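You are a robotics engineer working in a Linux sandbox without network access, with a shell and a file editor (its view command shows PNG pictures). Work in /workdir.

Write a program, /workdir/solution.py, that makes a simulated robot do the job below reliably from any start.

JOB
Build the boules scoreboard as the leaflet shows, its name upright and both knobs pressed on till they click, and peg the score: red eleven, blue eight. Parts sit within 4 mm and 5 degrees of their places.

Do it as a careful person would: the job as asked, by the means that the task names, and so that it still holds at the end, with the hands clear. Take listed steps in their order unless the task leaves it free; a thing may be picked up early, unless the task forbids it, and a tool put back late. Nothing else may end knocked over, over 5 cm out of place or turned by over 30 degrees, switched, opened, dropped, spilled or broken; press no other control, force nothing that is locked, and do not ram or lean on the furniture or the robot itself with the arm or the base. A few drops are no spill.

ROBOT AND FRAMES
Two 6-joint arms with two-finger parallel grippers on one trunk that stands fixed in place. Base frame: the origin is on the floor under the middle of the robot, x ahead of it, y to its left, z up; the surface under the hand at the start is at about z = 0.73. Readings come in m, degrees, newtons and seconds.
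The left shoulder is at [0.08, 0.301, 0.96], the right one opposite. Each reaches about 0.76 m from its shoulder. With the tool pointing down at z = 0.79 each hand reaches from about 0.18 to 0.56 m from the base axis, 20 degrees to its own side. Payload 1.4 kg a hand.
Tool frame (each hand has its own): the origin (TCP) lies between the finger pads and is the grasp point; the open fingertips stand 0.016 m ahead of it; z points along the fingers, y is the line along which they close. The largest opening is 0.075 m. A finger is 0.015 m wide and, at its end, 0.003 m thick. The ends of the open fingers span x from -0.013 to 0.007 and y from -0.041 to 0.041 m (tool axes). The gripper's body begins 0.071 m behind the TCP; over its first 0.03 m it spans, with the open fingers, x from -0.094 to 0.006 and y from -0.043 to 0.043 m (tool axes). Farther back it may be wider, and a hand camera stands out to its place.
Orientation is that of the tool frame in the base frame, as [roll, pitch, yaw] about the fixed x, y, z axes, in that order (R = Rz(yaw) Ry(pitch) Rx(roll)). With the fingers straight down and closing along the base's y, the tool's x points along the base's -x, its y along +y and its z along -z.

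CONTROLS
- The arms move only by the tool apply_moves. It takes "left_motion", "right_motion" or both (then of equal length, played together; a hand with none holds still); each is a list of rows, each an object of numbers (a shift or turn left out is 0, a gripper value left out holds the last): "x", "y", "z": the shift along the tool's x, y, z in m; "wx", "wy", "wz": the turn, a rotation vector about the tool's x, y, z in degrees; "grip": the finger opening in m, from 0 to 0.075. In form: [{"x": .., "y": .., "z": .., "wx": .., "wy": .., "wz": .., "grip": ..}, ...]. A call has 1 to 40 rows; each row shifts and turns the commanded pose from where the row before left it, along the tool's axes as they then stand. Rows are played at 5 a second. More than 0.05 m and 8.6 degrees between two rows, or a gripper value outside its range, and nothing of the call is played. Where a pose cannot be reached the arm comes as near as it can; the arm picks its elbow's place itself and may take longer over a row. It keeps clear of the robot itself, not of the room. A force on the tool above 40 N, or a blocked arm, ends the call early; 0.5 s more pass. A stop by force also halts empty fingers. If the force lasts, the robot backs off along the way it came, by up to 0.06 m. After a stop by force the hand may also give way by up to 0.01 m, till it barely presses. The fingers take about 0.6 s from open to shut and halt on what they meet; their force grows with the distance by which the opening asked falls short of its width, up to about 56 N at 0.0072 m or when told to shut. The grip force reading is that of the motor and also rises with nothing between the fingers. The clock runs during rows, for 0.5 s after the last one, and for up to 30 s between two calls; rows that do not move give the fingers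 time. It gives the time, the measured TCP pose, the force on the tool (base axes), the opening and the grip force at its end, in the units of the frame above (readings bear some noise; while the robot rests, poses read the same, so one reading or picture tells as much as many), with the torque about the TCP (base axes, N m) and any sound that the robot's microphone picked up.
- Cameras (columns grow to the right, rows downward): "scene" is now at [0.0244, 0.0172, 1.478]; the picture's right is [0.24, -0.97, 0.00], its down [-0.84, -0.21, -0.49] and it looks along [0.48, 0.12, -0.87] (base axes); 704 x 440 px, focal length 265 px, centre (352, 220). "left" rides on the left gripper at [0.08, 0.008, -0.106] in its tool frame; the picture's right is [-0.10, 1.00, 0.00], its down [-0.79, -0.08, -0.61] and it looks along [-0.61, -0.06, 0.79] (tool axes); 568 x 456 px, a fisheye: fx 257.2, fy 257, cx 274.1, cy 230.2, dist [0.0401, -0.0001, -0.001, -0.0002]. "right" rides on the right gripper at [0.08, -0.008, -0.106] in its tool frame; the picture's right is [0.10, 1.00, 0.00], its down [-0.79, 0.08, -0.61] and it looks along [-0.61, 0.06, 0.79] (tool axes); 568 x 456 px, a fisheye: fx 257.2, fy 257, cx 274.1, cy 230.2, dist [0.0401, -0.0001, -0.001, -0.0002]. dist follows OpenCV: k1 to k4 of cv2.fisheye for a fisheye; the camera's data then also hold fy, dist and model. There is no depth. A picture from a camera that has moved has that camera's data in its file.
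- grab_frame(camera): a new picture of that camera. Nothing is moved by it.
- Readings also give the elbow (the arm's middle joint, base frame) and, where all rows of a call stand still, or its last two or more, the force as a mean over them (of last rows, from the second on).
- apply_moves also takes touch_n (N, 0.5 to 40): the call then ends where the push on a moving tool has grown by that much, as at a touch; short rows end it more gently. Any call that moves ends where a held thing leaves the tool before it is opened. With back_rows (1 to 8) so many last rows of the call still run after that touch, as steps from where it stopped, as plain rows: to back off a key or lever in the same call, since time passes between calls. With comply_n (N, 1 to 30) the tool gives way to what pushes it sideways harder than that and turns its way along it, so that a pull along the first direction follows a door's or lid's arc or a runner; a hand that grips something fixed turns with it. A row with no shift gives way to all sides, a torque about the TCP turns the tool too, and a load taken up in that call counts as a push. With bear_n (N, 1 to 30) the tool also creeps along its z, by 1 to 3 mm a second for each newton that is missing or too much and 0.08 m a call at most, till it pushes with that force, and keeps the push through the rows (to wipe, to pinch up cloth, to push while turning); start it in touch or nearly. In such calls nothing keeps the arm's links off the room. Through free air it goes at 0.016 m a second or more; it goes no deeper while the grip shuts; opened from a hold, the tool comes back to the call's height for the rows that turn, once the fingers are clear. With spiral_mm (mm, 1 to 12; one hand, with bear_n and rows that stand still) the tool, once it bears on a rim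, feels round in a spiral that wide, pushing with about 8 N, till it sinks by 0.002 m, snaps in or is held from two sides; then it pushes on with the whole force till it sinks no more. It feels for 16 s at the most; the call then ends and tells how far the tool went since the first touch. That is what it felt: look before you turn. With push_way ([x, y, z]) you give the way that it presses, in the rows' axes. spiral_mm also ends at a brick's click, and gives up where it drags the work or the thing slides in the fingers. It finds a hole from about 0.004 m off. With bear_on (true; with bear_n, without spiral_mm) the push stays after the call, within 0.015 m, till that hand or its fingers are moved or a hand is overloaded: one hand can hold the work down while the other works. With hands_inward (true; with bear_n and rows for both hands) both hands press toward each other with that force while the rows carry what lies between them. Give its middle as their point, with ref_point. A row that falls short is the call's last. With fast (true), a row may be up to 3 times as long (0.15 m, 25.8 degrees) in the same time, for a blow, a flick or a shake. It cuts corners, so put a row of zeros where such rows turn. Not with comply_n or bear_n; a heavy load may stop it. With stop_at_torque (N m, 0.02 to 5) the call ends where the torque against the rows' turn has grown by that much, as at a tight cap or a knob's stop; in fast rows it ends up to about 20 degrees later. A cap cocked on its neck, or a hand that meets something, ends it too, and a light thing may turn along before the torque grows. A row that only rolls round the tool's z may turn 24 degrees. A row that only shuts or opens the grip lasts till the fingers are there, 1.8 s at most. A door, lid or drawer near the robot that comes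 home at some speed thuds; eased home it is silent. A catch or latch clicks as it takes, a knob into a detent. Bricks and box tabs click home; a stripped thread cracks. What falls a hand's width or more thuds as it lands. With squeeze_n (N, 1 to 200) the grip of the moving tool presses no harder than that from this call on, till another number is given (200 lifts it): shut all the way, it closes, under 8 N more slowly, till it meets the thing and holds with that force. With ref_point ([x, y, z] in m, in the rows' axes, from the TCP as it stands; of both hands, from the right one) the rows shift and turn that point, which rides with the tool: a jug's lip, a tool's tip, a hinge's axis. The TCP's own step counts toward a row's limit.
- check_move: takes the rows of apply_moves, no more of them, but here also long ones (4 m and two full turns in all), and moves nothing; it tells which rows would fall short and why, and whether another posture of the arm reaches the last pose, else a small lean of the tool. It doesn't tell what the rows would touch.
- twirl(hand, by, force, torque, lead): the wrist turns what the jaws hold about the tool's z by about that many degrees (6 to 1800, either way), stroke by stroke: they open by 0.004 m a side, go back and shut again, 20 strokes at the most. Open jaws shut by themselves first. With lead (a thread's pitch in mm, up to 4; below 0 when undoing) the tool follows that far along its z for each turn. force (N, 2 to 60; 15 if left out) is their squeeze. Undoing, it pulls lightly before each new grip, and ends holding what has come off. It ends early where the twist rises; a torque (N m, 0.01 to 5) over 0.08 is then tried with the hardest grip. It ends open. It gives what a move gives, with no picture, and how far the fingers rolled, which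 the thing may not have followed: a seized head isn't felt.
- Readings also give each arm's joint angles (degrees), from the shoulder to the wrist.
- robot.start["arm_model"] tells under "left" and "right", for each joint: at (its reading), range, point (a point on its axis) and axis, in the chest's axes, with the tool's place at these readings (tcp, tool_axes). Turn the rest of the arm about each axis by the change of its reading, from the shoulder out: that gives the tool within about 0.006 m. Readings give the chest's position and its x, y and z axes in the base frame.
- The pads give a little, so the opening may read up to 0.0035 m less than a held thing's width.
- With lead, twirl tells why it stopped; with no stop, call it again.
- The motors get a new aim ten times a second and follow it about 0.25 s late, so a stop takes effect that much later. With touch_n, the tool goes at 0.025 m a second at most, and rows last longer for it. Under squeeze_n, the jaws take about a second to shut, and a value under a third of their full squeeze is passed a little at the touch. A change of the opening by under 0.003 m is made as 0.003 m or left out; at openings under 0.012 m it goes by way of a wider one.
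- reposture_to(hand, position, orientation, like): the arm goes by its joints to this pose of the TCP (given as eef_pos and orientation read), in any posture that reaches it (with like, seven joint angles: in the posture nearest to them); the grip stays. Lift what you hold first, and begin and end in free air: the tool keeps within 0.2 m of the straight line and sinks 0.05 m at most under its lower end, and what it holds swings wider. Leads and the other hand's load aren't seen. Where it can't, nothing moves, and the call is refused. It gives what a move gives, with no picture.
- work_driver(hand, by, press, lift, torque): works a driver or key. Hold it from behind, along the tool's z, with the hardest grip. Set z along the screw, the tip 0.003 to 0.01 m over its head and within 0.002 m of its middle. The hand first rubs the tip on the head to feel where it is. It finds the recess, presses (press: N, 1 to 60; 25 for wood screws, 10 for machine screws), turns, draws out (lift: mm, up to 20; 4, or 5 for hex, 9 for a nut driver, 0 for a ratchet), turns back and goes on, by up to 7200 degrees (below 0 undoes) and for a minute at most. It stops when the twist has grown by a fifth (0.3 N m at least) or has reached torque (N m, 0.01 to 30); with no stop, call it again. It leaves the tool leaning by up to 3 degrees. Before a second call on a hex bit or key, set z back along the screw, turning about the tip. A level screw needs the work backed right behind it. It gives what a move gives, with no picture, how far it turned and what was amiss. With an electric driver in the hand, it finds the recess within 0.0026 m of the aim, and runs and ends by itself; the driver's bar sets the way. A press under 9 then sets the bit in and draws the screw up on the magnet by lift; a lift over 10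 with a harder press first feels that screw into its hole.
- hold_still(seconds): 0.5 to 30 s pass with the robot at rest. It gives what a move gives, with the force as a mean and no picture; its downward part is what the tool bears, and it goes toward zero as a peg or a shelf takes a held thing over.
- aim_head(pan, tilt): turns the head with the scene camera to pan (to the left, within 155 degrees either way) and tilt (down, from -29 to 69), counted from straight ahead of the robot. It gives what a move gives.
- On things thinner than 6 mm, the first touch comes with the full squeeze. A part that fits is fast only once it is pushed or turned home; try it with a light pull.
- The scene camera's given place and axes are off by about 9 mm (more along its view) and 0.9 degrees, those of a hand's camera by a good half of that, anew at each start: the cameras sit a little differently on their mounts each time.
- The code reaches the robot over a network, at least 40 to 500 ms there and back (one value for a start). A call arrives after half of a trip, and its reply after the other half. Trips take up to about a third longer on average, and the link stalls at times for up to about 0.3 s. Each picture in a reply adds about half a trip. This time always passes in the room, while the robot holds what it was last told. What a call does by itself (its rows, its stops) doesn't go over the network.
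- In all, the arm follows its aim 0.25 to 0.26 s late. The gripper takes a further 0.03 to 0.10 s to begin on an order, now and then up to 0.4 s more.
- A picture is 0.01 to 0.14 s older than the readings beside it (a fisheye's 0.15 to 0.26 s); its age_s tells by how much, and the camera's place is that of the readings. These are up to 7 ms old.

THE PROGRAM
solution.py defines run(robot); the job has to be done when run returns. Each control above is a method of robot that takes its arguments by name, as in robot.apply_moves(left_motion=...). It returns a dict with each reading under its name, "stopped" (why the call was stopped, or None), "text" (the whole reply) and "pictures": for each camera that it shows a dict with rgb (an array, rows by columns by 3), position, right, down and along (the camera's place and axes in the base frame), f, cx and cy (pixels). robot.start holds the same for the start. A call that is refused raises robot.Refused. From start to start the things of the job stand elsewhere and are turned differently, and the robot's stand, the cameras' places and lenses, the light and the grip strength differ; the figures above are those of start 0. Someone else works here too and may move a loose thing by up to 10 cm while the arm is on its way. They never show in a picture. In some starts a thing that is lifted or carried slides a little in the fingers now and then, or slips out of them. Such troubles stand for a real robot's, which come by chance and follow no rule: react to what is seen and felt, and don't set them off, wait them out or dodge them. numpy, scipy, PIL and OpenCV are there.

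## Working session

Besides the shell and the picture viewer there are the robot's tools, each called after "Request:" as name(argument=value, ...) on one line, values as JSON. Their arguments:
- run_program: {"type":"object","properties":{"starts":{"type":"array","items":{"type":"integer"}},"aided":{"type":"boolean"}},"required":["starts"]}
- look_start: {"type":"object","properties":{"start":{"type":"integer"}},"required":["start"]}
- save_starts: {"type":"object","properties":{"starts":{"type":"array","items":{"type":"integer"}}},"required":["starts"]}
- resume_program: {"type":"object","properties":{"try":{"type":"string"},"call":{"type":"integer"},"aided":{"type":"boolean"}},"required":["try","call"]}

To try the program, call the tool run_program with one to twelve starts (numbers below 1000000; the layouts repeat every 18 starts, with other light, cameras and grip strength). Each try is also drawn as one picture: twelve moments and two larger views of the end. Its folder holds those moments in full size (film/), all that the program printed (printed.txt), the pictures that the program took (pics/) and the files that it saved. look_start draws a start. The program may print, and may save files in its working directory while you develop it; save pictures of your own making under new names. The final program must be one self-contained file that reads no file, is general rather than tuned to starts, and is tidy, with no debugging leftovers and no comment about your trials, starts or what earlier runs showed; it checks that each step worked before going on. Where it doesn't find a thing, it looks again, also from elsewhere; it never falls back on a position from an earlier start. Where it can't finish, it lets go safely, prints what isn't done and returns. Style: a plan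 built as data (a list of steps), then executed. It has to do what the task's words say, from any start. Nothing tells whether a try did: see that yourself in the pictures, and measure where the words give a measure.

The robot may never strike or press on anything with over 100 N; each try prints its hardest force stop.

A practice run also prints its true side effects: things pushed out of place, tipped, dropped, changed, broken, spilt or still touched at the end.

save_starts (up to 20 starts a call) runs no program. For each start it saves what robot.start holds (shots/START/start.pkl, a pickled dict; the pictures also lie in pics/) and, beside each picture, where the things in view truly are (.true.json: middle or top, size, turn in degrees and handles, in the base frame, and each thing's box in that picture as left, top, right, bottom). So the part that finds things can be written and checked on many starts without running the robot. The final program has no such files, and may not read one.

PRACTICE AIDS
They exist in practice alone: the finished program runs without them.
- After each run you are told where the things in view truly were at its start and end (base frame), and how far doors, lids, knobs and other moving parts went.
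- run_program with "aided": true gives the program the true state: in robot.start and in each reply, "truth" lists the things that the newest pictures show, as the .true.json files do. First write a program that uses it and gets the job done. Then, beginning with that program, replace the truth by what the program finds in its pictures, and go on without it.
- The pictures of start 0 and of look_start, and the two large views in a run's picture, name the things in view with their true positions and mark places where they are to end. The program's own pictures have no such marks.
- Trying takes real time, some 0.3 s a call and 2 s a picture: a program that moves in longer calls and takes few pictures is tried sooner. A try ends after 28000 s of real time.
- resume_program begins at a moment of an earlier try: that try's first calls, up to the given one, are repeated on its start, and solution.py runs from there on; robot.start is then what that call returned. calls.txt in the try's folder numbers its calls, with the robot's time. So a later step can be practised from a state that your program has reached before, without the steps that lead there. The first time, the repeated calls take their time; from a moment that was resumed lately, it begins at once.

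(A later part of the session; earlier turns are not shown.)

```bash
cd /workdir; ls -la . src dev; wc -l src/*; cat src/a_geometry.py src/b_shapes.py
```

```text
.:
total 52
drwxr-xr-x  9 agent agent  4096 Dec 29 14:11 .
drwxr-xr-x 22 root  root   4096 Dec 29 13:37 ..
drwxr-xr-x  2 agent agent  4096 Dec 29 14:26 dev
drwxr-xr-x  2 agent agent  4096 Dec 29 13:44 pics
drwxr-xr-x 23 agent agent  4096 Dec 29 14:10 runs
drwxr-xr-x 20 agent agent  4096 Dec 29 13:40 shots
-rw-r--r--  1 agent agent 12386 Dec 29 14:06 solution.py
drwxr-xr-x  2 agent agent  4096 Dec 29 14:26 src
drwxr-xr-x  3 agent agent  4096 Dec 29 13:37 start0
drwxr-xr-x  2 agent agent  4096 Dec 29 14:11 survey

dev:
total 15812
drwxr-xr-x 2 agent agent     4096 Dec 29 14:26 .
drwxr-xr-x 9 agent agent     4096 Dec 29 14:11 ..
-rw-r--r-- 1 agent agent     8442 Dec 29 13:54 C004.pkl
-rw-r--r-- 1 agent agent     4407 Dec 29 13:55 ba.py
-rw-r--r-- 1 agent agent    12347 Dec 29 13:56 ba004.pkl
-rw-r--r-- 1 agent agent     1434 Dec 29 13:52 cam.py
-rw-r--r-- 1 agent agent      326 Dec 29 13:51 dv.py
-rw-r--r-- 1 agent agent     1611 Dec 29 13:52 dv2.py
-rw-r--r-- 1 agent agent     2346 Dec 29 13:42 ex1.py
-rw-r--r-- 1 agent agent     1657 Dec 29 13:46 ex2.py
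-rw-r--r-- 1 agent agent     1966 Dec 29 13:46 exlib.py
-rw-r--r-- 1 agent agent     6663 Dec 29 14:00 fing.pkl
-rw-r--r-- 1 agent agent     5168 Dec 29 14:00 fing.py
-rw-r--r-- 1 agent agent     3038 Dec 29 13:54 kin.py
-rw-r--r-- 1 agent agent     1303 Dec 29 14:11 lib.py
-rw-r--r-- 1 agent agent      814 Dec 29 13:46 logwrap.py
-rwxr-xr-x 1 agent agent      852 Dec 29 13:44 mont.py
-rw-r--r-- 1 agent agent     5501 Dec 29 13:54 off.py
-rw-r--r-- 1 agent agent     6116 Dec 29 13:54 shape.py
-rw-r--r-- 1 agent agent 16002689 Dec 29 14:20 stat.pkl
-rw-r--r-- 1 agent agent     4096 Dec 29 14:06 survey.py
-rw-r--r-- 1 agent agent      996 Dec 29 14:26 t.py
-rw-r--r-- 1 agent agent      680 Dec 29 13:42 t1.py
-rw-r--r-- 1 agent agent     1131 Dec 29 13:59 t10.py
-rw-r--r-- 1 agent agent      921 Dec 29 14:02 t11.py
-rw-r--r-- 1 agent agent     1428 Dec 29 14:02 t12.py
-rw-r--r-- 1 agent agent      704 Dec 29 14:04 t13.py
-rw-r--r-- 1 agent agent      298 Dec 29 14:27 t2.py
-rw-r--r-- 1 agent agent      707 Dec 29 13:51 t3.py
-rw-r--r-- 1 agent agent      580 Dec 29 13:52 t4.py
-rw-r--r-- 1 agent agent      689 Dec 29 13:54 t5.py
-rw-r--r-- 1 agent agent     1022 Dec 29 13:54 t6.py
-rw-r--r-- 1 agent agent      740 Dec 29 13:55 t7.py
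-rw-r--r-- 1 agent agent     1752 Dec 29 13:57 t8.py
-rw-r--r-- 1 agent agent     1789 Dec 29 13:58 t9.py
-rw-r--r-- 1 agent agent     2902 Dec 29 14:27 w.py
-rw-r--r-- 1 agent agent     4036 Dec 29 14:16 w0.py

src:
total 68
drwxr-xr-x 2 agent agent  4096 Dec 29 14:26 .
drwxr-xr-x 9 agent agent  4096 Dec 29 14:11 ..
-rw-r--r-- 1 agent agent  7476 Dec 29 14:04 a_geometry.py
-rw-r--r-- 1 agent agent 14404 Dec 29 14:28 b_shapes.py
-rw-r--r-- 1 agent agent  5315 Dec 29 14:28 c_picture.py
-rw-r--r-- 1 agent agent 10625 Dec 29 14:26 d_world.py
-rw-r--r-- 1 agent agent 15367 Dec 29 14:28 e_arms.py
  195 src/a_geometry.py
  276 src/b_shapes.py
  100 src/c_picture.py
  247 src/d_world.py
  289 src/e_arms.py
 1107 total
"""Builds the boules scoreboard from its leaflet and pegs the score.

Every part has a small model. One filter fits the models' edges to the pictures of all three
cameras, and so learns where the parts are and how far the arms are from their readings. Grips and
paths are searched for in that picture of the table. The job is a list of steps; each is looked at
after it was done, and is done again where it didn't work.
"""
import itertools
import math
from dataclasses import dataclass

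import cv2
import numpy as np
from scipy.spatial import ConvexHull
from scipy.spatial.transform import Rotation

SCORE = {"red": 11, "blue": 8}
TABLE = 0.73
HANDS = ("left", "right")
X, Y, Z = np.eye(3)


class Trouble(Exception):
    """A step didn't work this time."""


# ---------------------------------------------------------------- geometry (metres and degrees)

def norm(v, **options):
    return np.linalg.norm(v, **options)


def unit(v):
    v = np.asarray(v, float)
    return v / np.maximum(norm(v, axis=-1, keepdims=True), 1e-12)


def shift(x=0.0, y=0.0, z=0.0):
    """A pose, or an array of poses, that only shifts."""
    x, y, z = np.broadcast_arrays(x, y, z)
    T = np.tile(np.eye(4), x.shape + (1, 1))
    T[..., 0, 3], T[..., 1, 3], T[..., 2, 3] = x, y, z
    return T


def move(v):
    return shift(*np.moveaxis(np.asarray(v, float), -1, 0))


def turn(axis, degrees):
    """A pose, or an array of poses, that only turns about a unit axis."""
    a = np.radians(degrees)[..., None, None]
    K = np.zeros((4, 4))
    K[:3, :3] = np.cross(np.eye(3), axis)
    return np.eye(4) + np.sin(a) * K + (1 - np.cos(a)) * (K @ K)


def twist(v):
    """The pose of a shift and a rotation vector in radians."""
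    T = move(v[:3])
    T[:3, :3] = cv2.Rodrigues(np.array(v[3:], float))[0]
    return T


def untwist(T):
    return np.r_[T[:3, 3], Rotation.from_matrix(T[:3, :3]).as_rotvec()]


def frame(axes, origin=(0, 0, 0)):
    T = move(origin)
    T[:3, :3] = Rotation.from_matrix(np.array(axes, float).T).as_matrix()
    return T


def inv(T):
    out = np.array(T)
    out[..., :3, :3] = np.swapaxes(T[..., :3, :3], -1, -2)
    out[..., :3, 3] = -(out[..., :3, :3] @ T[..., :3, 3:])[..., 0]
    return out


def apply(T, points):
    """Points moved by a pose; an array of poses gives an array of results."""
    points = np.asarray(points, float)
    origin = T[..., :3, 3] if points.ndim == 1 else T[..., None, :3, 3]
    return points @ np.swapaxes(T[..., :3, :3], -1, -2) + origin


def angle(u, v):
    return np.degrees(np.arccos(np.clip((unit(u) * unit(v)).sum(-1), -1, 1)))


def heading(v):
    return np.degrees(np.arctan2(v[..., 1], v[..., 0]))


def wrap(degrees):
    return (degrees + 180) % 360 - 180


def grid(*values):
    """All combinations of the values, as one array for each."""
    return [g.ravel() for g in np.meshgrid(*[np.asarray(v, float) for v in values], indexing="ij")]


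def span(reach, step):
    n = int(reach / step + 0.5)
    return np.arange(-n, n + 1) * step


def circle(axis, count):
    u = unit(np.cross(axis, X if abs(axis[0]) < 0.8 else Y))
    a = np.arange(count)[:, None] * (2 * np.pi / count) + 0.1
    return np.cos(a) * u + np.sin(a) * np.cross(axis, u)


def corners(low, high):
    return np.array(list(itertools.product(*zip(low, high))), float)


DOWN = np.diag([-1.0, 1.0, -1.0, 1.0])


def hand_axes(yaw=0.0, lean=0.0, roll=0.0):
    """Fingers down, then leant forward, headed along yaw and rolled about themselves."""
    return turn(Z, yaw) @ turn(Y, -np.asarray(lean)) @ DOWN @ turn(Z, roll)


class Chain:
    """An arm's joints in closed form: a yaw, three pitches, a side bend and a roll."""
    JOINTS = [0, 1, 3, 4, 5, 6]
    LEVEL = np.array([0.0, 0.0, 90.0, 0.0, 90.0, 0.0])
    AHEAD = frame([-Z, Y, X])

    def __init__(self, start, hand):
        model = start["arm_model"][hand]
        self.low, self.high = np.array(model["range"])[self.JOINTS].T
        chest = frame(start["chest axes"], start["chest position"])
        T, points = chest, []
        for joint, level in zip(self.JOINTS, self.LEVEL):
            point = np.array(model["point"][joint])
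            points.append(apply(T, point))
            T = T @ move(point) @ turn(unit(model["axis"][joint]), level - model["at"][joint]) @ move(-point)
        wrist = np.array([points[4][0], points[0][1], points[5][2]])
        self.side = math.copysign(1, model["axis"][0][2])
        self.base = np.array([points[0][0], points[0][1], points[1][2]])
        self.stub = points[1][0] - points[0][0]
        self.upper = points[2][2] - points[1][2]
        self.fore = norm(points[3] - points[2])
        self.crook = math.degrees(math.asin((points[3][2] - points[2][2]) / self.fore))
        self.neck = wrist[0] - points[3][0]
        self.tool = self.AHEAD[:3, :3].T @ (apply(T, model["tcp"]) - wrist)

    def links(self, q):
        """Frames at the shoulder, elbow, forearm's end and wrist, and the tool's pose."""
        q = np.moveaxis(np.asarray(q, float) - self.LEVEL, -1, 0)
        shoulder = move(self.base) @ turn(Z, self.side * q[0]) @ shift(self.stub) @ turn(Y, q[1])
        elbow = shoulder @ shift(z=self.upper) @ turn(Y, q[2] - self.crook)
        end = elbow @ shift(self.fore) @ turn(Y, q[3] + self.crook)
        wrist = end @ shift(self.neck) @ turn(Z, -self.side * q[4])
        return shoulder, elbow, end, wrist, wrist @ turn(X, self.side * q[5]) @ self.AHEAD @ move(self.tool)

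    def pose(self, q):
        return self.links(q)[-1]

    def jacobian(self, q):
        """The tool's shift and turn (radians) for one degree at each joint."""
        shoulder, elbow, end, wrist, tool = self.links(q)
        axes = np.array([self.side * Z, shoulder[:3, 1], elbow[:3, 1], end[:3, 1],
                         -self.side * wrist[:3, 2], self.side * wrist[:3, 0]])
        points = np.array([self.base] + [T[:3, 3] for T in (shoulder, elbow, end, wrist, wrist)])
        return np.radians(np.vstack([np.cross(axes, tool[:3, 3] - points).T, axes.T]))

    def angles(self, T):
        """Joint angles for poses of the tool; the elbow is far out of its range where the arm is too short."""
        wrist = apply(T, -self.tool) - self.base
        yaw = heading(wrist)
        M = turn(Z, -yaw) @ T @ inv(self.AHEAD)
        pitch = np.arctan2(-M[..., 2, 0], M[..., 0, 0])
        bend = np.degrees(np.arcsin(np.clip(M[..., 1, 0], -1, 1)))
        roll = np.degrees(np.arctan2(-M[..., 1, 2], M[..., 1, 1]))
        out = np.hypot(wrist[..., 0], wrist[..., 1]) - self.stub - self.neck * np.cos(pitch)
        up = wrist[..., 2] + self.neck * np.sin(pitch)
        c = (out ** 2 + up ** 2 - self.upper ** 2 - self.fore ** 2) / (2 * self.upper * self.fore)
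        fold = np.arccos(np.clip(c, -1, 1))
        shoulder = np.degrees(np.arctan2(out, up) - np.arctan2(self.fore * np.sin(fold), self.upper + self.fore * np.cos(fold)))
        elbow = np.degrees(fold) + self.crook
        return np.stack([self.side * yaw, shoulder, np.where(c < 1, elbow, -300 * c),
                         wrap(np.degrees(pitch) - shoulder - elbow + 90), 90 - self.side * bend, self.side * roll], -1)

    def slack(self, q):
        """Degrees to the nearest joint limit; a stretched elbow and a hard side bend count as limits."""
        low = np.maximum(self.low, [-110, -60, self.crook + 12, -90, 12, -180])
        high = np.minimum(self.high, [110, 110, 180, 90, 168, 180])
        return np.minimum(q - low, high - q).min(-1)


# ---------------------------------------------------------------- the parts' models (millimetres)

MM = 0.001
CUES = ("crease", "hole", "dark", "steel", "white", "wood", "red", "blue", "yellow", "orange", "brown")


class Shape:
    """A thing's looks and bulk: edges to find in pictures, and convex solids. Built in millimetres."""

    def __init__(self):
        self.solids, self.blocks, self.rods, self.balls = [], [], [], []
        self.edges = np.zeros((0, 17))

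    def solid(self, vertices):
        vertices = np.asarray(vertices, float) * MM
        planes = ConvexHull(vertices).equations
        self.solids.append(planes[np.unique(planes.round(5), axis=0, return_index=True)[1]])
        self.blocks.append((vertices.min(0), vertices.max(0)))
        return self

    @property
    def middle(self):
        return np.mean(self.blocks[0], axis=0)

    def spheres(self):
        """Centres and radii of spheres that fill the blocks."""
        rows = []
        for low, high in self.blocks:
            radius = (high - low).min() / 2
            counts = np.ceil((high - low - 2 * radius) / max(1.6 * radius, 0.012) - 1e-6).astype(int) + 1
            centres = grid(*[np.linspace(a + radius, b - radius, n) for a, b, n in zip(low, high, counts)])
            rows.append(np.column_stack(centres + [np.full(counts.prod(), radius)]))
        return np.vstack(rows)

    def _edge(self, points, along, out, face, other, cue):
        columns = [np.broadcast_to(np.asarray(v, float), points.shape) for v in (along, out, face, other)]
        labels = np.tile([CUES.index(cue), norm(points[1] - points[0]) * MM], (len(points), 1))
        self.edges = np.vstack([self.edges, np.hstack([points * MM, labels] + columns)])

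    def line(self, a, b, out, face, other, cue, gap=4):
        """A straight edge between two faces; out points away from the stuff that cue names."""
        a, b = np.asarray(a, float), np.asarray(b, float)
        points = np.linspace(a, b, max(3, round(norm(b - a) / gap)) + 2)[1:-1]
        self._edge(points, unit(b - a), out, face, other, cue)
        return self

    def box(self, low, high, cue=None, skip=()):
        """skip names the faces, like "-z", whose edges don't show."""
        ends = np.array([low, high], float)
        for u, i, j in itertools.product(range(3), (0, 1), (0, 1)):
            v = (u + 1) % 3
            if cue and "-+"[i] + "xyz"[u] not in skip and "-+"[j] + "xyz"[v] not in skip:
                a, b = ends.copy()
                a[u] = b[u] = ends[i, u]
                a[v] = b[v] = ends[j, v]
                one, two = np.eye(3)[u] * (2 * i - 1), np.eye(3)[v] * (2 * j - 1)
                self.line(a, b, one + two, one, two, cue)
        return self.solid(corners(low, high))

    def patch(self, centre, u, v, cue, gap=2):
        """A rectangle with the half sides u and v, in the face that looks along u x v."""
        face = unit(np.cross(u, v))
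        for out, along in ((u, v), (-u, v), (v, u), (-v, u)):
            self.line(centre + out - along, centre + out + along, out, face, face, cue, gap)
        return self

    def hole(self, centre, face, radius, count):
        rim = circle(face, count)
        self._edge(centre + radius * rim, np.cross(face, rim), rim, face, face, "hole")
        return self

    def rod(self, x, y, low, high, radius, cue, rims=()):
        """An upright cylinder; rims lists the ends (-1, 1) that show."""
        self.rods.append((np.array([x, y, low]) * MM, np.array([x, y, high]) * MM, radius * MM, CUES.index(cue)))
        ring = circle(Z, 24)
        for end in rims:
            centre = np.array([x, y, high if end > 0 else low])
            self._edge(centre + radius * ring, np.cross(Z, ring), ring + end * Z, end * Z, ring, cue)
        return self.solid(np.vstack([radius * circle(Z, 12) + (x, y, z) for z in (low, high)]))

    def ball(self, z, radius, cue):
        self.balls.append((z * MM * Z, radius * MM, CUES.index(cue)))
        return self.solid(np.vstack([radius * (math.cos(a) * circle(Z, 8) + math.sin(a) * Z) + z * Z
                                     for a in (-1.3, -0.65, 0, 0.65, 1.3)]))

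    def outline(self, eye):
        """The edge points that face an eye, as rows of place, cue, spacing, direction and outward way."""
        E = self.edges.copy()
        view = unit(eye - E[:, :3])
        facing = np.sort([(view * E[:, 11:14]).sum(1), (view * E[:, 14:17]).sum(1)], axis=0)
        flat = (E[:, 11:14] * E[:, 14:17]).sum(1) > 0.99
        E[(facing[0] > 0) & ~flat, 3] = CUES.index("crease")
        rows = [E[np.where(flat | (facing[0] > 0), facing[0] > 0.15, facing[1] > 0), :11]]
        for a, b, radius, cue in self.rods:
            off = (eye - a) * (1, 1, 0)
            c = min(radius / max(norm(off), 1e-6), 1.0)
            line = np.linspace(a, b, max(3, round(norm(b - a) / 0.002)) + 2)[1:-1]
            for side in (-1, 1) if c < 0.9 else ():
                out = c * unit(off) + side * math.sqrt(1 - c * c) * np.cross(Z, unit(off))
                rows.append(np.hstack([line + radius * out, np.tile(np.r_[cue, 0.002, Z, out], (len(line), 1))]))
        for centre, radius, cue in self.balls:
            view, c = unit(eye - centre), min(radius / norm(eye - centre), 0.99)
            ring = circle(view, 48)
            out = c * view + math.sqrt(1 - c * c) * ring
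            rows.append(np.hstack([centre + radius * out, np.tile([cue, radius / 8], (48, 1)), np.cross(view, ring), out]))
        return np.vstack(rows)

    def hides(self, eye, points, grow):
        """Which points lie in or behind the solids, grown by so much, as seen from the eye."""
        hidden = np.zeros(len(points), bool)
        for planes in self.solids:
            start = planes[:, :3] @ eye + planes[:, 3] - grow
            if start.max() > 0:
                slope = (points - eye) @ planes[:, :3].T + 1e-12
                t = -start / slope
                hidden |= np.where(slope < 0, t, 0).max(1) < np.where(slope >= 0, t, 1).min(1).clip(0, 1)
        return hidden


FOOT_TOP, POST_HEIGHT, BAR_HEIGHT, TENON = 25.6, 165.0, 24.0, 18.0
SIDE = {"red": -1, "blue": 1}
CHALK_HOLE, RING = (25.0, -26.0), (-25.0, -26.0)


def mortise(colour):
    return np.array([65.0 * SIDE[colour], 22.0, FOOT_TOP])


def score_hole(points):
    """Even scores run up a post's left side and odd ones up its right."""
    return np.array([10.0 if points % 2 else -10.0, -9.0, 16.0 + 21.0 * (points // 2)])


def foot_shape():
    """It stands on z = 0 with its front to -y; so do the other parts."""
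    shape = Shape().box((-110, -52, 0), (110, 52, FOOT_TOP), "wood")
    for colour in SIDE:
        shape.patch(mortise(colour), 16.5 * X, 6.3 * Y, "hole")
    return shape.hole(np.r_[CHALK_HOLE, FOOT_TOP], Z, 6.4, 20).rod(*RING, FOOT_TOP, 31, 15, "crease", (1,))


def post_shape(colour):
    left, right = sorted((20 * SIDE[colour], -26 * SIDE[colour]))
    shape = Shape().box((left, -9, 0), (right, 9, POST_HEIGHT), colour)
    for points in range(14):
        shape.hole(score_hole(points), -Y, 2.7, 8)
    return shape.box((-16, -6, -TENON), (16, 6, 0), "wood", ("+z",)).rod(0, 0, POST_HEIGHT, POST_HEIGHT + 34, 4, "wood")


def bar_shape():
    shape = Shape().box((-95, -12, 0), (95, 12, BAR_HEIGHT), "wood")
    for x in (-65, 65):
        shape.hole(np.array([x, 0, BAR_HEIGHT]), Z, 4.4, 16).hole(x * X, -Z, 4.4, 16)
    return shape


def leaflet_shape():
    """A panel that leans back from its lower edge; its brown plan view stands out."""
    up = np.array([0, math.sin(math.radians(28)), math.cos(math.radians(28))])
    plan = 101.5 * X + 50 * up
    shape = Shape().patch(153 * up, 210 * X, 149 * up, "white", 12).patch(plan, 72.5 * X, 34 * up, "wood", 4)
    shape.solid([plan + x * X + h * up + y * Y for x in (-72.5, 72.5) for h in (-34, 34) for y in (0, 5)])
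    for k in range(8):
        shape.solid([x * X + (37.7 * k + h) * up + y * Y for x in (-210, 210) for h in (0, 37.7) for y in (0, 170 - 22 * k)])
    return shape


def pinches(points, closing, ahead, tilts, depths, cost):
    """Grips on points, closing along an axis, the fingers tilted about it from ahead; each with its cost."""
    poses, costs = [], []
    for point, tilt, depth, side in itertools.product(points, tilts, depths, (1, -1)):
        z = turn(closing, tilt)[:3, :3] @ ahead
        poses.append(frame([np.cross(side * closing, z), side * closing, z], (np.array(point) - depth * z) * MM))
        costs.append(cost(point, tilt) + 0.05 * depth)
    return np.array(poses), np.array(costs)


def resting(shape, *turns):
    """The shape, turned in these ways, with its middle over the origin and its lowest point on z = 0."""
    poses = []
    for T in turns:
        T = T @ move(-shape.middle)
        lowest = min(apply(T, corners(*block))[:, 2].min() for block in shape.blocks)
        poses.append(shift(z=-lowest) @ T)
    return poses


@dataclass(eq=False)
class Kind:
    """What is known of a kind of thing beforehand."""
    shape: Shape
    cue: str                 # the stuff that it is sought by
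    rests: list              # how it can lie on the table, the usual way first
    twins: np.ndarray        # turns that leave it the same
    grips: tuple = ()        # the tool's poses on it, and their costs
    width: float = 0.0       # between the fingers
    squeeze: float = 50.0


SAME, HALVES, ROUND = turn(Z, [0]), turn(Z, [0, 180]), turn(Z, np.arange(0, 360, 15))
UPRIGHT, LYING = np.eye(4), turn(X, -90)


def make_kinds():
    foot, bar, holder = foot_shape(), bar_shape(), Shape().box((-110, -25, 0), (110, 25, 22), "brown")
    slate, leaflet = Shape().box((-43.5, -3, 0), (43.5, 3, 160), "dark"), leaflet_shape()
    jack, chalk = Shape().ball(0, 15, "orange"), Shape().rod(0, 0, 0, 60, 6, "white", (-1, 1))
    knob = Shape().ball(19, 15, "steel").rod(0, 0, 0, 10, 12.5, "steel", (-1,))
    peg = Shape().rod(0, 0, -17.5, 0, 7.1, "yellow", (-1, 1)).rod(0, 0, 0, 16, 2.5, "wood", (1,))
    kinds = {
        "foot": Kind(foot, "wood", resting(foot, UPRIGHT), SAME,
                     pinches([(x, 40, FOOT_TOP) for x in (-65, 65)], Y, -Z, span(20, 5), [2], lambda p, t: abs(t) / 15), 0.024),
        "bar": Kind(bar, "wood", resting(bar, UPRIGHT, LYING), HALVES,
                    pinches([(x, 0, 12) for x in span(30, 15)], Y, -Z, span(60, 10), [5, 8], lambda p, t: abs(p[0]) / 30), 0.024),
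        "holder": Kind(holder, "brown", resting(holder, UPRIGHT), SAME),
        "leaflet": Kind(leaflet, "wood", resting(leaflet, UPRIGHT), SAME),
        "slate": Kind(slate, "dark", resting(slate, LYING), HALVES,
                      pinches([(x, 0, z) for x in span(30, 15) for z in (145, 152)], Y, -Z, span(80, 10), [0],
                              lambda p, t: abs(p[0]) / 30 + (p[2] - 145) / 20), 0.006, 30),
        "jack": Kind(jack, "orange", resting(jack, UPRIGHT), (ROUND[:, None] @ turn(X, span(45, 15))).reshape(-1, 4, 4),
                     pinches([(0, 0, 0)], X, -Z, [0], [4, 8], lambda p, t: 0), 0.030, 15),
        "chalk": Kind(chalk, "white", resting(chalk, LYING, UPRIGHT), ROUND,
                      pinches([(0, 0, 44), (0, 0, 52)], X, -Z, np.arange(0, 121, 10), [4, 9], lambda p, t: (p[2] - 44) / 20), 0.012, 12),
        "knob": Kind(knob, "steel", resting(knob, UPRIGHT, turn(X, -82)), ROUND,
                     pinches([(0, 0, 19)], X, -Z, np.arange(0, 101, 10), [1, 4], lambda p, t: t / 60), 0.030),
        "peg": Kind(peg, "yellow", resting(peg, LYING), ROUND,
                    pinches([(0, 0, -12), (0, 0, -9)], X, Z, np.arange(40, 101, 5), [10], lambda p, t: 0), 0.014, 30),
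    }
    for colour in SIDE:
        post = post_shape(colour)
        kinds[colour] = Kind(post, colour, resting(post, *(LYING @ turn(Z, [0, 180, 90, -90]))), SAME,
                             pinches([(-3 * SIDE[colour], 0, z) for z in range(30, 141, 15)], X, Y, np.arange(-70, 41, 5), [2, 8],
                                     lambda p, t: abs(p[2] - 70) / 60), 0.046)
    return kinds


KINDS = make_kinds()
PARTS = {"foot": "foot", "red post": "red", "blue post": "blue", "holder": "holder", "name bar": "bar", "slate": "slate",
         "leaflet": "leaflet", "jack": "jack", "chalk": "chalk", "first knob": "knob", "second knob": "knob",
         "first peg": "peg", "second peg": "peg"}
IN_HOLDER = {"slate": (-55, 0, 6), "chalk": (32, 0, 6), "jack": (86, 0, 37)}


# ---------------------------------------------------------------- the robot's model

OPEN = 0.075
CAMERA_MOUNTS = {"left": twist(np.r_[0.0795, 0.0078, -0.1068, np.radians([-28.5, -31.4, 91.7])]),
                 "right": twist(np.r_[0.0795, -0.0076, -0.1059, np.radians([-30.6, -27.75, 81.05])])}
JAW_OUTLINE = [
    [(-42.7, -37.5, -39.1), (-16.3, -37.5, -0.8), (-3.7, -37.5, 13.2), (5.6, -37.5, 13.4)],
    [(7.2, -39.6, 13.5), (8, -44.2, -14.3), (7.9, -61.8, -55.9), (7.2, -62.5, -63.5), (-21.4, -63, -63.3)],
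    [(7.2, 37.5, 14.1), (-3.9, 37.5, 13.9), (-16.7, 37.5, 0.6), (-28, 37.5, -17.3)],
    [(-25.3, 59.4, -70.5), (6.2, 61.2, -69.1), (4.7, 62.2, -51.8), (7.2, 59.6, -49.1), (7.4, 44.5, -13.8), (7.3, 39.9, 12.3)],
    [(7.4, 26.4, -65.2), (8.2, 5, -65.7)],
    [(-41, -30.2, -98.6), (-39.3, -29.1, -89.2)],
    [(-31.7, 27.3, -91.2), (-30.9, 27.7, -99.4)],
]
FINGER_PROFILE = [(12, -6, 4), (5, -13, 5), (-4, -20, 7), (-15, -27, 10), (-29, -37, 16), (-45, -48, 22), (-61, -62, 26)]
PALM = Shape().box((-94, -43, -105), (8, 43, -64)).rod(-44, 0, -215, -105, 31, "dark").box((-14, -22, -135), (101, 22, -110))
FINGERS = {side: Shape().solid([(x, side * y, z) for z, far, thick in FINGER_PROFILE + [(14, -4, 3), (-70, -62, 25)]
                                for x, y in ((far, 0), (8, 0), (8, thick - 1), (0.4 * far, thick - 1))]) for side in (-1, 1)}
TRUNK = Shape().box((-70, -450, 850), (165, 450, 892)).box((-60, -45, 892), (40, 45, 1330))
LIMB, WRIST = Shape().box((-20, -42, -42), (280, 42, 42)), Shape().box((-30, -35, -35), (100, 35, 95))


def jaw_shape(hand):
    """The open jaws' outline as their own camera sees it; the right hand mirrors the left."""
    shape, mirror = Shape(), 1 if hand == "left" else -1
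    for line in JAW_OUTLINE:
        line = np.array(line) * (1, mirror, 1)
        for a, b in zip(line, line[1:]):
            view = unit(CAMERA_MOUNTS[hand][:3, 3] / MM - a)
            shape.line(a, b, mirror * np.cross(b - a, view), view, view, "dark", 2.5)
    return shape
```

```bash
cd /workdir; cat src/c_picture.py src/d_world.py
```

```text
# ---------------------------------------------------------------- pictures

# A stuff's colour against the table's: hue and its spread in degrees, least and usual saturation.
COLOURS = {"wood": (39, 12, 0.1, 0.32), "red": (2, 11, 0.25, 0.6), "blue": (-141, 20, 0.2, 0.5),
           "yellow": (53, 7, 0.35, 0.7), "orange": (27, 6, 0.5, 0.8), "brown": (27, 14, 0.06, 0.2)}
SHADES = {"hole": -2.5, "dark": -2.5, "steel": -3.0, "white": 5.0}


def ramp(value, low, high):
    return np.clip((value - low) / (high - low), 0, 1)


def sample(image, pixels):
    pixels = np.ascontiguousarray(pixels, np.float32)
    return cv2.remap(image, pixels, None, cv2.INTER_LINEAR, borderMode=cv2.BORDER_REPLICATE)


class Picture:
    """One picture with its lens, and maps of how much each pixel looks like each stuff."""

    def __init__(self, data):
        self.rgb = np.asarray(data["rgb"], np.float32)[..., :3]
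        self.size = np.array(self.rgb.shape[1::-1])
        self.f = np.array([data["f"], data.get("fy", data["f"])], float)
        self.centre = np.array([data["cx"], data["cy"]], float)
        self.bend = np.r_[data["dist"][::-1], 1.0] if data.get("model") == "fisheye" else None
        self.given = frame([data["right"], data["down"], data["along"]], data["position"])
        self.tone = np.log(cv2.GaussianBlur(self.rgb, (0, 0), 0.6) + 12)
        self.white = np.zeros(3, np.float32)
        self.maps = {}

    def project(self, points):
        r = np.maximum(np.hypot(points[..., 0], points[..., 1]), 1e-9)
        t = np.minimum(np.arctan2(r, points[..., 2]), 1.5)
        out = np.tan(t) if self.bend is None else t * np.polyval(self.bend, t * t)
        return points[..., :2] * (out / r)[..., None] * self.f + self.centre

    def shows(self, pixels):
        inside = ((pixels > 3) & (pixels < self.size - 4)).all(-1)
        return inside if self.bend is None else inside & (norm(pixels - self.centre, axis=-1) < 275)

    def balance(self, table_pixels):
        """Takes the table's colour for grey."""
        self.white = np.median(sample(self.tone, table_pixels[None])[0], axis=0)

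    def likeness(self, cue):
        if cue not in self.maps:
            tone = self.tone - self.white
            a, b = tone[..., 0] - (tone[..., 1] + tone[..., 2]) / 2, (tone[..., 1] - tone[..., 2]) * math.sqrt(0.75)
            if cue in COLOURS:
                hue, spread, least, usual = COLOURS[cue]
                off = wrap(np.degrees(np.arctan2(b, a)) - hue)
                like = ramp(np.hypot(a, b), least, usual) * ramp(np.abs(off), 2 * spread, spread)
            elif cue == "plain":
                like = ramp(np.hypot(a, b), 0.25, 0.12) * ramp(tone.max(-1), -1.3, -0.9)
            else:
                like = SHADES[cue] * (tone.min(-1) if cue == "white" else tone.max(-1))
            self.maps[cue] = like.astype(np.float32)
        return self.maps[cue]

    def _slopes(self, cue, blur):
        """Steps across a blurred map; without a cue, the tensor of the colours' steps."""
        if (cue, blur) not in self.maps:
            image = cv2.GaussianBlur(self.likeness(cue) if cue else self.tone, (0, 0), blur) * (blur / 3)
            x, y = cv2.Sobel(image, -1, 1, 0), cv2.Sobel(image, -1, 0, 1)
            self.maps[cue, blur] = np.dstack([x, y] if cue else [(x * x).mean(-1), (x * y).mean(-1), (y * y).mean(-1)])
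        return self.maps[cue, blur]

    def evidence(self, pixels, normals, cues, blur):
        """How well blurred edges fit each of many outlines, point by point."""
        nx, ny = normals.T.astype(np.float32)
        xx, xy, yy = np.moveaxis(sample(self._slopes(None, blur), pixels), -1, 0)
        across = np.maximum(xx * nx * nx + 2 * xy * nx * ny + yy * ny * ny, 0)
        score = 0.4 * np.tanh((np.sqrt(across) - np.sqrt(np.maximum(xx + yy - across, 0))) / 0.25)
        for cue in set(cues) - {0}:
            k = cues == cue
            step = sample(self._slopes(CUES[cue], blur), pixels[:, k])
            score[:, k] += 0.6 * np.tanh(-(step[..., 0] * nx[k] + step[..., 1] * ny[k]) / 0.7)
        return score

    def peaks(self, pixels, normals, cues, reach):
        """Edges near points, along their normals: offsets in pixels, and weights that are 0 where there is none."""
        s = span(reach + 2, 0.5)
        along = normals[:, ::-1] * (-1, 1)
        line = pixels[:, None] + s[:, None] * normals[:, None]
        profile = sum(cv2.remap(self.rgb, (line + a * along[:, None]).astype(np.float32), None, cv2.INTER_CUBIC,
                                borderMode=cv2.BORDER_REPLICATE) for a in (-1.2, 0, 1.2)) / 3
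        slope = norm(profile[:, 5:-3] - profile[:, 3:-5], axis=-1)
        a, b, c = slope[:, :-2], slope[:, 1:-1], slope[:, 2:]
        offsets = s[5:-5] + 0.25 * (a - c) / np.minimum(a - 2 * b + c, -1e-6)
        tone = np.log(np.maximum(profile, 0) + 12)
        weights = ((b > a) & (b >= c)) * ramp(norm(tone[:, 7:-3] - tone[:, 3:-7], axis=-1), 0.05, 0.25)
        for cue in set(cues) - {0}:
            k = cues == cue
            like = sample(self.likeness(CUES[cue]), line[k])
            step = like[:, 1:-9] - like[:, 9:-1]
            weights[k] *= np.clip(1.5 * step + (0.1 if CUES[cue] == "hole" else 0.4), 0.25 * (CUES[cue] != "hole"), 1)
        return np.where(weights > 0, offsets, 0), weights


# ---------------------------------------------------------------- the filter

def spread(mm, degrees, axes=np.eye(4)):
    """A pose's covariance from its spreads along and about some axes."""
    R = np.kron(np.eye(2), axes[:3, :3])
    sigma = np.r_[np.broadcast_to(mm, 3) * MM, np.radians(np.broadcast_to(degrees, 3))]
    return R * sigma ** 2 @ R.T


def adjoint(T):
    A = np.kron(np.eye(2), T[:3, :3])
    A[:3, 3:] = np.cross(T[:3, 3], T[:3, :3].T).T
    return A


class Filter:
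    """A Kalman filter on the errors of all its members."""

    def __init__(self):
        self.members, self.P = [], np.zeros((0, 0))

    def enrol(self, member, covariance):
        n = len(self.P)
        self.members.append(member)
        self.P = np.pad(self.P, (0, len(covariance)))
        self.P[n:, n:] = covariance
        return slice(n, len(self.P))

    def fade(self, index, keep, noise):
        self.P[index] *= keep
        self.P[:, index] *= keep
        self.P[index, index] += noise

    def update(self, G, H, b):
        """Takes in the information H and b about G times the errors."""
        PG = self.P @ G.T
        gain = PG @ np.linalg.inv(np.eye(len(H)) + H @ G @ PG)
        self.P -= gain @ H @ PG.T
        self.P = (self.P + self.P.T) / 2
        for member in self.members:
            member.correct(gain[member.index] @ b)


class Frame:
    """A pose that rides on its parent, known only so well."""

    def __init__(self, kalman, parent=None, rel=np.eye(4), covariance=np.zeros((6, 6))):
        self.kalman, self.parent, self.rel = kalman, parent, rel
        self.index = kalman.enrol(self, covariance)

    @property
    def pose(self):
        return self.parent.pose @ self.rel if self.parent else self.rel

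    def jacobian(self):
        J = self.parent.jacobian() if self.parent else np.zeros((6, len(self.kalman.P)))
        J[:, self.index] = adjoint(self.pose)
        return J

    def correct(self, error):
        self.rel = self.rel @ twist(error)

    def settle(self, parent, rel, covariance):
        self.parent, self.rel = parent, rel
        self.kalman.fade(self.index, 0.0, covariance)

    def loosen(self, covariance):
        self.kalman.fade(self.index, 1.0, covariance)


class Joints:
    """Where an arm truly is, given its readings: a shifted base, and joints with offsets, sag, play and drift."""
    OFFSET, SAG, SLUMP = [0.8, 0.7, 0.8, 2.8, 1.6, 2.1], [0, 2, 2, 4, 4, 2], [0, 0, 0, 0.12, 0.15, 0.1]
    PLAY, DRIFT = [0.12, 0.03, 0.03, 0.06, 0.08, 0.1], [0.06, 0.06, 0.06, 0.1, 0.12, 0.1]

    def __init__(self, kalman, chain, q):
        self.kalman, self.chain = kalman, chain
        sigma = np.r_[[0.005] * 3, self.OFFSET, self.SAG, self.SLUMP, self.PLAY, self.DRIFT]
        # The readings are nearly right about the fingertips' place, so the base's shift undoes most of the offsets there.
        tie = np.eye(len(sigma))
        tie[:3, 4:8] = -chain.jacobian(q)[:3, 1:5]
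        self.index = kalman.enrol(self, tie * sigma ** 2 @ tie.T)
        self.values, self.way, self.q = np.zeros(len(sigma)), np.zeros(6), q
        self.read(q)

    def _terms(self, q):
        J = self.chain.jacobian(q)
        weight = self.chain.pose(q)[:3, :3] @ (-0.035, 0, -0.1)
        lever = -np.degrees(J[2] + np.cross(J[3:].T, weight)[:, 2])
        return np.hstack([np.diag(v) for v in (np.ones(6), lever, np.tanh(lever / 0.01), -self.way, np.ones(6))])

    def read(self, q):
        keep = math.exp(-norm(q - self.q) / 40)
        self.values[-6:] *= keep
        self.kalman.fade(slice(self.index.stop - 6, self.index.stop), keep, (1 - keep ** 2) * np.diag(self.DRIFT) ** 2)
        self.way = np.clip(self.way + (q - self.q) / 0.15, -1, 1)
        self.q, self.terms = q, self._terms(q)
        self.correct(0.0)

    def correct(self, error):
        self.values = self.values + error
        self.true = self.q + self.terms @ self.values[3:]
        self.pose = move(self.values[:3]) @ self.chain.pose(self.true)

    def jacobian(self):
        J = np.zeros((6, len(self.kalman.P)))
        J[:, self.index] = np.hstack([np.eye(6, 3), adjoint(move(self.pose[:3, 3])) @ self.chain.jacobian(self.true) @ self.terms])
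        return J

    def reading_for(self, true):
        return true - self._terms(true) @ self.values[3:]


class Body(Frame):
    """A thing with a shape; known tells whether its pose can be trusted."""

    def __init__(self, kalman, name, kind):
        super().__init__(kalman)
        self.name, self.kind, self.shape = name, kind, kind.shape
        self.known, self.fits = False, []

    @property
    def centre(self):
        return apply(self.pose, self.shape.middle)

    def rides_on(self, other):
        return self is other or (isinstance(self.parent, Body) and self.parent.rides_on(other))


GOOD = 0.4


@dataclass
class Fit:
    """How a body's edges matched a picture: its shift from the guess, and the information about that."""
    shift: np.ndarray
    H: np.ndarray
    b: np.ndarray
    quality: float
    length: float
    surprise: float

    @property
    def merit(self):
        """Above 0 where the picture speaks for the body being there."""
        return (self.quality - GOOD) * math.sqrt(min(self.length, 400))


class View:
    """A picture, taken by a camera of the filter, in which bodies are matched."""

    def __init__(self, world, camera, data):
        self.world, self.camera, self.picture = world, camera, Picture(data)
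        x, y = grid(np.arange(0.25, 0.65, 0.01), np.arange(-0.4, 0.7, 0.01))
        table = np.c_[x, y, np.full(len(x), TABLE)]
        table = table[self.sees(table)]
        if len(table) > 150:
            self.picture.balance(self.pixels(table))
            world.whites[camera] = self.picture.white
        self.picture.white = world.whites.get(camera, self.picture.white)

    def pixels(self, points):
        return self.picture.project(apply(inv(self.camera.pose), points))

    def sees(self, points, but=()):
        seen = self.picture.shows(self.pixels(points))
        seen[seen] = ~self.world.hides(self.camera.pose[:3, 3], points[seen], but)
        return seen

    def _outline(self, body, M):
        """The rows of a body's outline that show when its pose in the camera is M."""
        eye = inv(M)[:3, 3]
        rows = body.shape.outline(eye)
        rows = rows[~body.shape.hides(eye, rows[:, :3], -0.0006)]
        if not body.shape.solids:
            return rows[self.picture.shows(self.picture.project(apply(M, rows[:, :3])))]
        return rows[self.sees(apply(self.camera.pose @ M, rows[:, :3]), [body])]

    def _edges(self, rows, M):
        """Pixels, normals, pixel lengths and the pixels' Jacobians by the body's pose."""
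        points = rows[:, :3]
        pixels = self.picture.project(apply(M, points))
        slope = np.stack([self.picture.project(apply(M, points + 1e-5 * axis)) - pixels for axis in np.eye(3)], -1) / 1e-5
        along, out = (slope @ rows[:, 5:8, None])[..., 0], (slope @ rows[:, 8:11, None])[..., 0]
        normals = unit(along)[:, ::-1] * (-1, 1)
        normals *= np.where((normals * out).sum(1) < 0, -1, 1)[:, None]
        return pixels, normals, norm(along, axis=1) * rows[:, 4], np.concatenate([slope, np.cross(points[:, None], slope)], -1)

    def _seek(self, rows, M, S):
        """The shift, within the covariance S, at which an outline best fits the blurred picture."""
        rows = rows[::1 + len(rows) // 110]
        pixels, normals, lengths, J = self._edges(rows, M)
        values, vectors = np.linalg.eigh(S)
        root = vectors * np.sqrt(np.maximum(values, 0))
        _, sways, ways = np.linalg.svd((J @ root).reshape(-1, 6) / math.sqrt(len(rows)), full_matrices=False)
        root, weights = root @ ways.T, np.minimum(lengths, 6)
        if sways[0] < 1.0:
            return np.zeros(6)
        size = norm(pixels.std(0))
        blurs = [b for b in (6.0, 3.0, 1.5) if b < min(sways[0], size / 2)] + [1.0]
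        random = np.random.default_rng(0)
        z = random.normal(size=(int(np.clip(40 * np.maximum(sways / blurs[0], 1).prod(), 400, 6000)), 6)) * 1.4 * np.minimum(sways, 1)
        for blur in blurs:
            for _ in range(2):
                moved = pixels + (z @ (J @ root).reshape(-1, 6).T).reshape(len(z), -1, 2)
                score = self.picture.evidence(moved, normals, rows[:, 3].astype(int), blur) @ weights / weights.sum()
                best = z[np.argsort(0.005 * (z * z).sum(1) - score)[:30]]
                z = np.vstack([best, np.repeat(best, 15, 0) + random.normal(size=(450, 6)) * np.minimum(0.6 * blur / sways, 0.4)])
        return root @ best[0]

    def match(self, body, pose, S):
        """Fits a body, guessed at a pose with the covariance S against the camera, to the picture's edges."""
        guess = inv(self.camera.pose) @ pose
        rows = self._outline(body, guess)
        if len(rows) < 10:
            return None
        x = self._seek(rows, guess, S)
        for reach, widths in ((4, (1.6, 1.2, 0.9)), (2.5, (0.9, 0.7, 0.6)), (2, (0.6, 0.5))):
            M = guess @ twist(x)
            rows = rows if reach < 2.5 else self._outline(body, M)
            if len(rows) < 10:
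                return None
            pixels, normals, lengths, J = self._edges(rows, M)
            A = (normals[:, None] @ J)[:, 0]
            scale = norm(A[:, :3], axis=1) * MM
            offsets, strengths = self.picture.peaks(pixels, normals, rows[:, 3].astype(int), reach)
            offsets, lengths = offsets + (A @ x)[:, None], np.minimum(lengths, 4)
            for width in widths:
                near = strengths * np.exp(-0.5 * ((offsets - (A @ x)[:, None]) / np.hypot(width, 0.25 * scale)[:, None]) ** 2)
                found = near.sum(1)
                weights = lengths / 4 * found / (found + 0.3)
                weights *= min(1.0, 20 / max(weights.sum(), 1e-6)) / ((0.6 * width) ** 2 + (0.2 * scale) ** 2)
                H, b = A.T @ (A * weights[:, None]), A.T @ (weights * (near * offsets).sum(1) / (found + 1e-9))
                pull = np.linalg.solve(np.eye(6) + H @ S, b)
                x = S @ pull
        lengths = lengths * (rows[:, 3] > 0)
        return Fit(x, H, b, float(near.max(1) @ lengths / (lengths.sum() + 5)), float(lengths.sum()), float(pull @ x))

    def coupling(self, body):
        """How the filter's errors shift a body against the camera."""
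        return adjoint(inv(body.pose)) @ (body.jacobian() - self.camera.jacobian())

    def fit(self, body, extra=0.0):
        G = self.coupling(body)
        return self.match(body, body.pose, G @ self.world.kalman.P @ G.T + extra)
```

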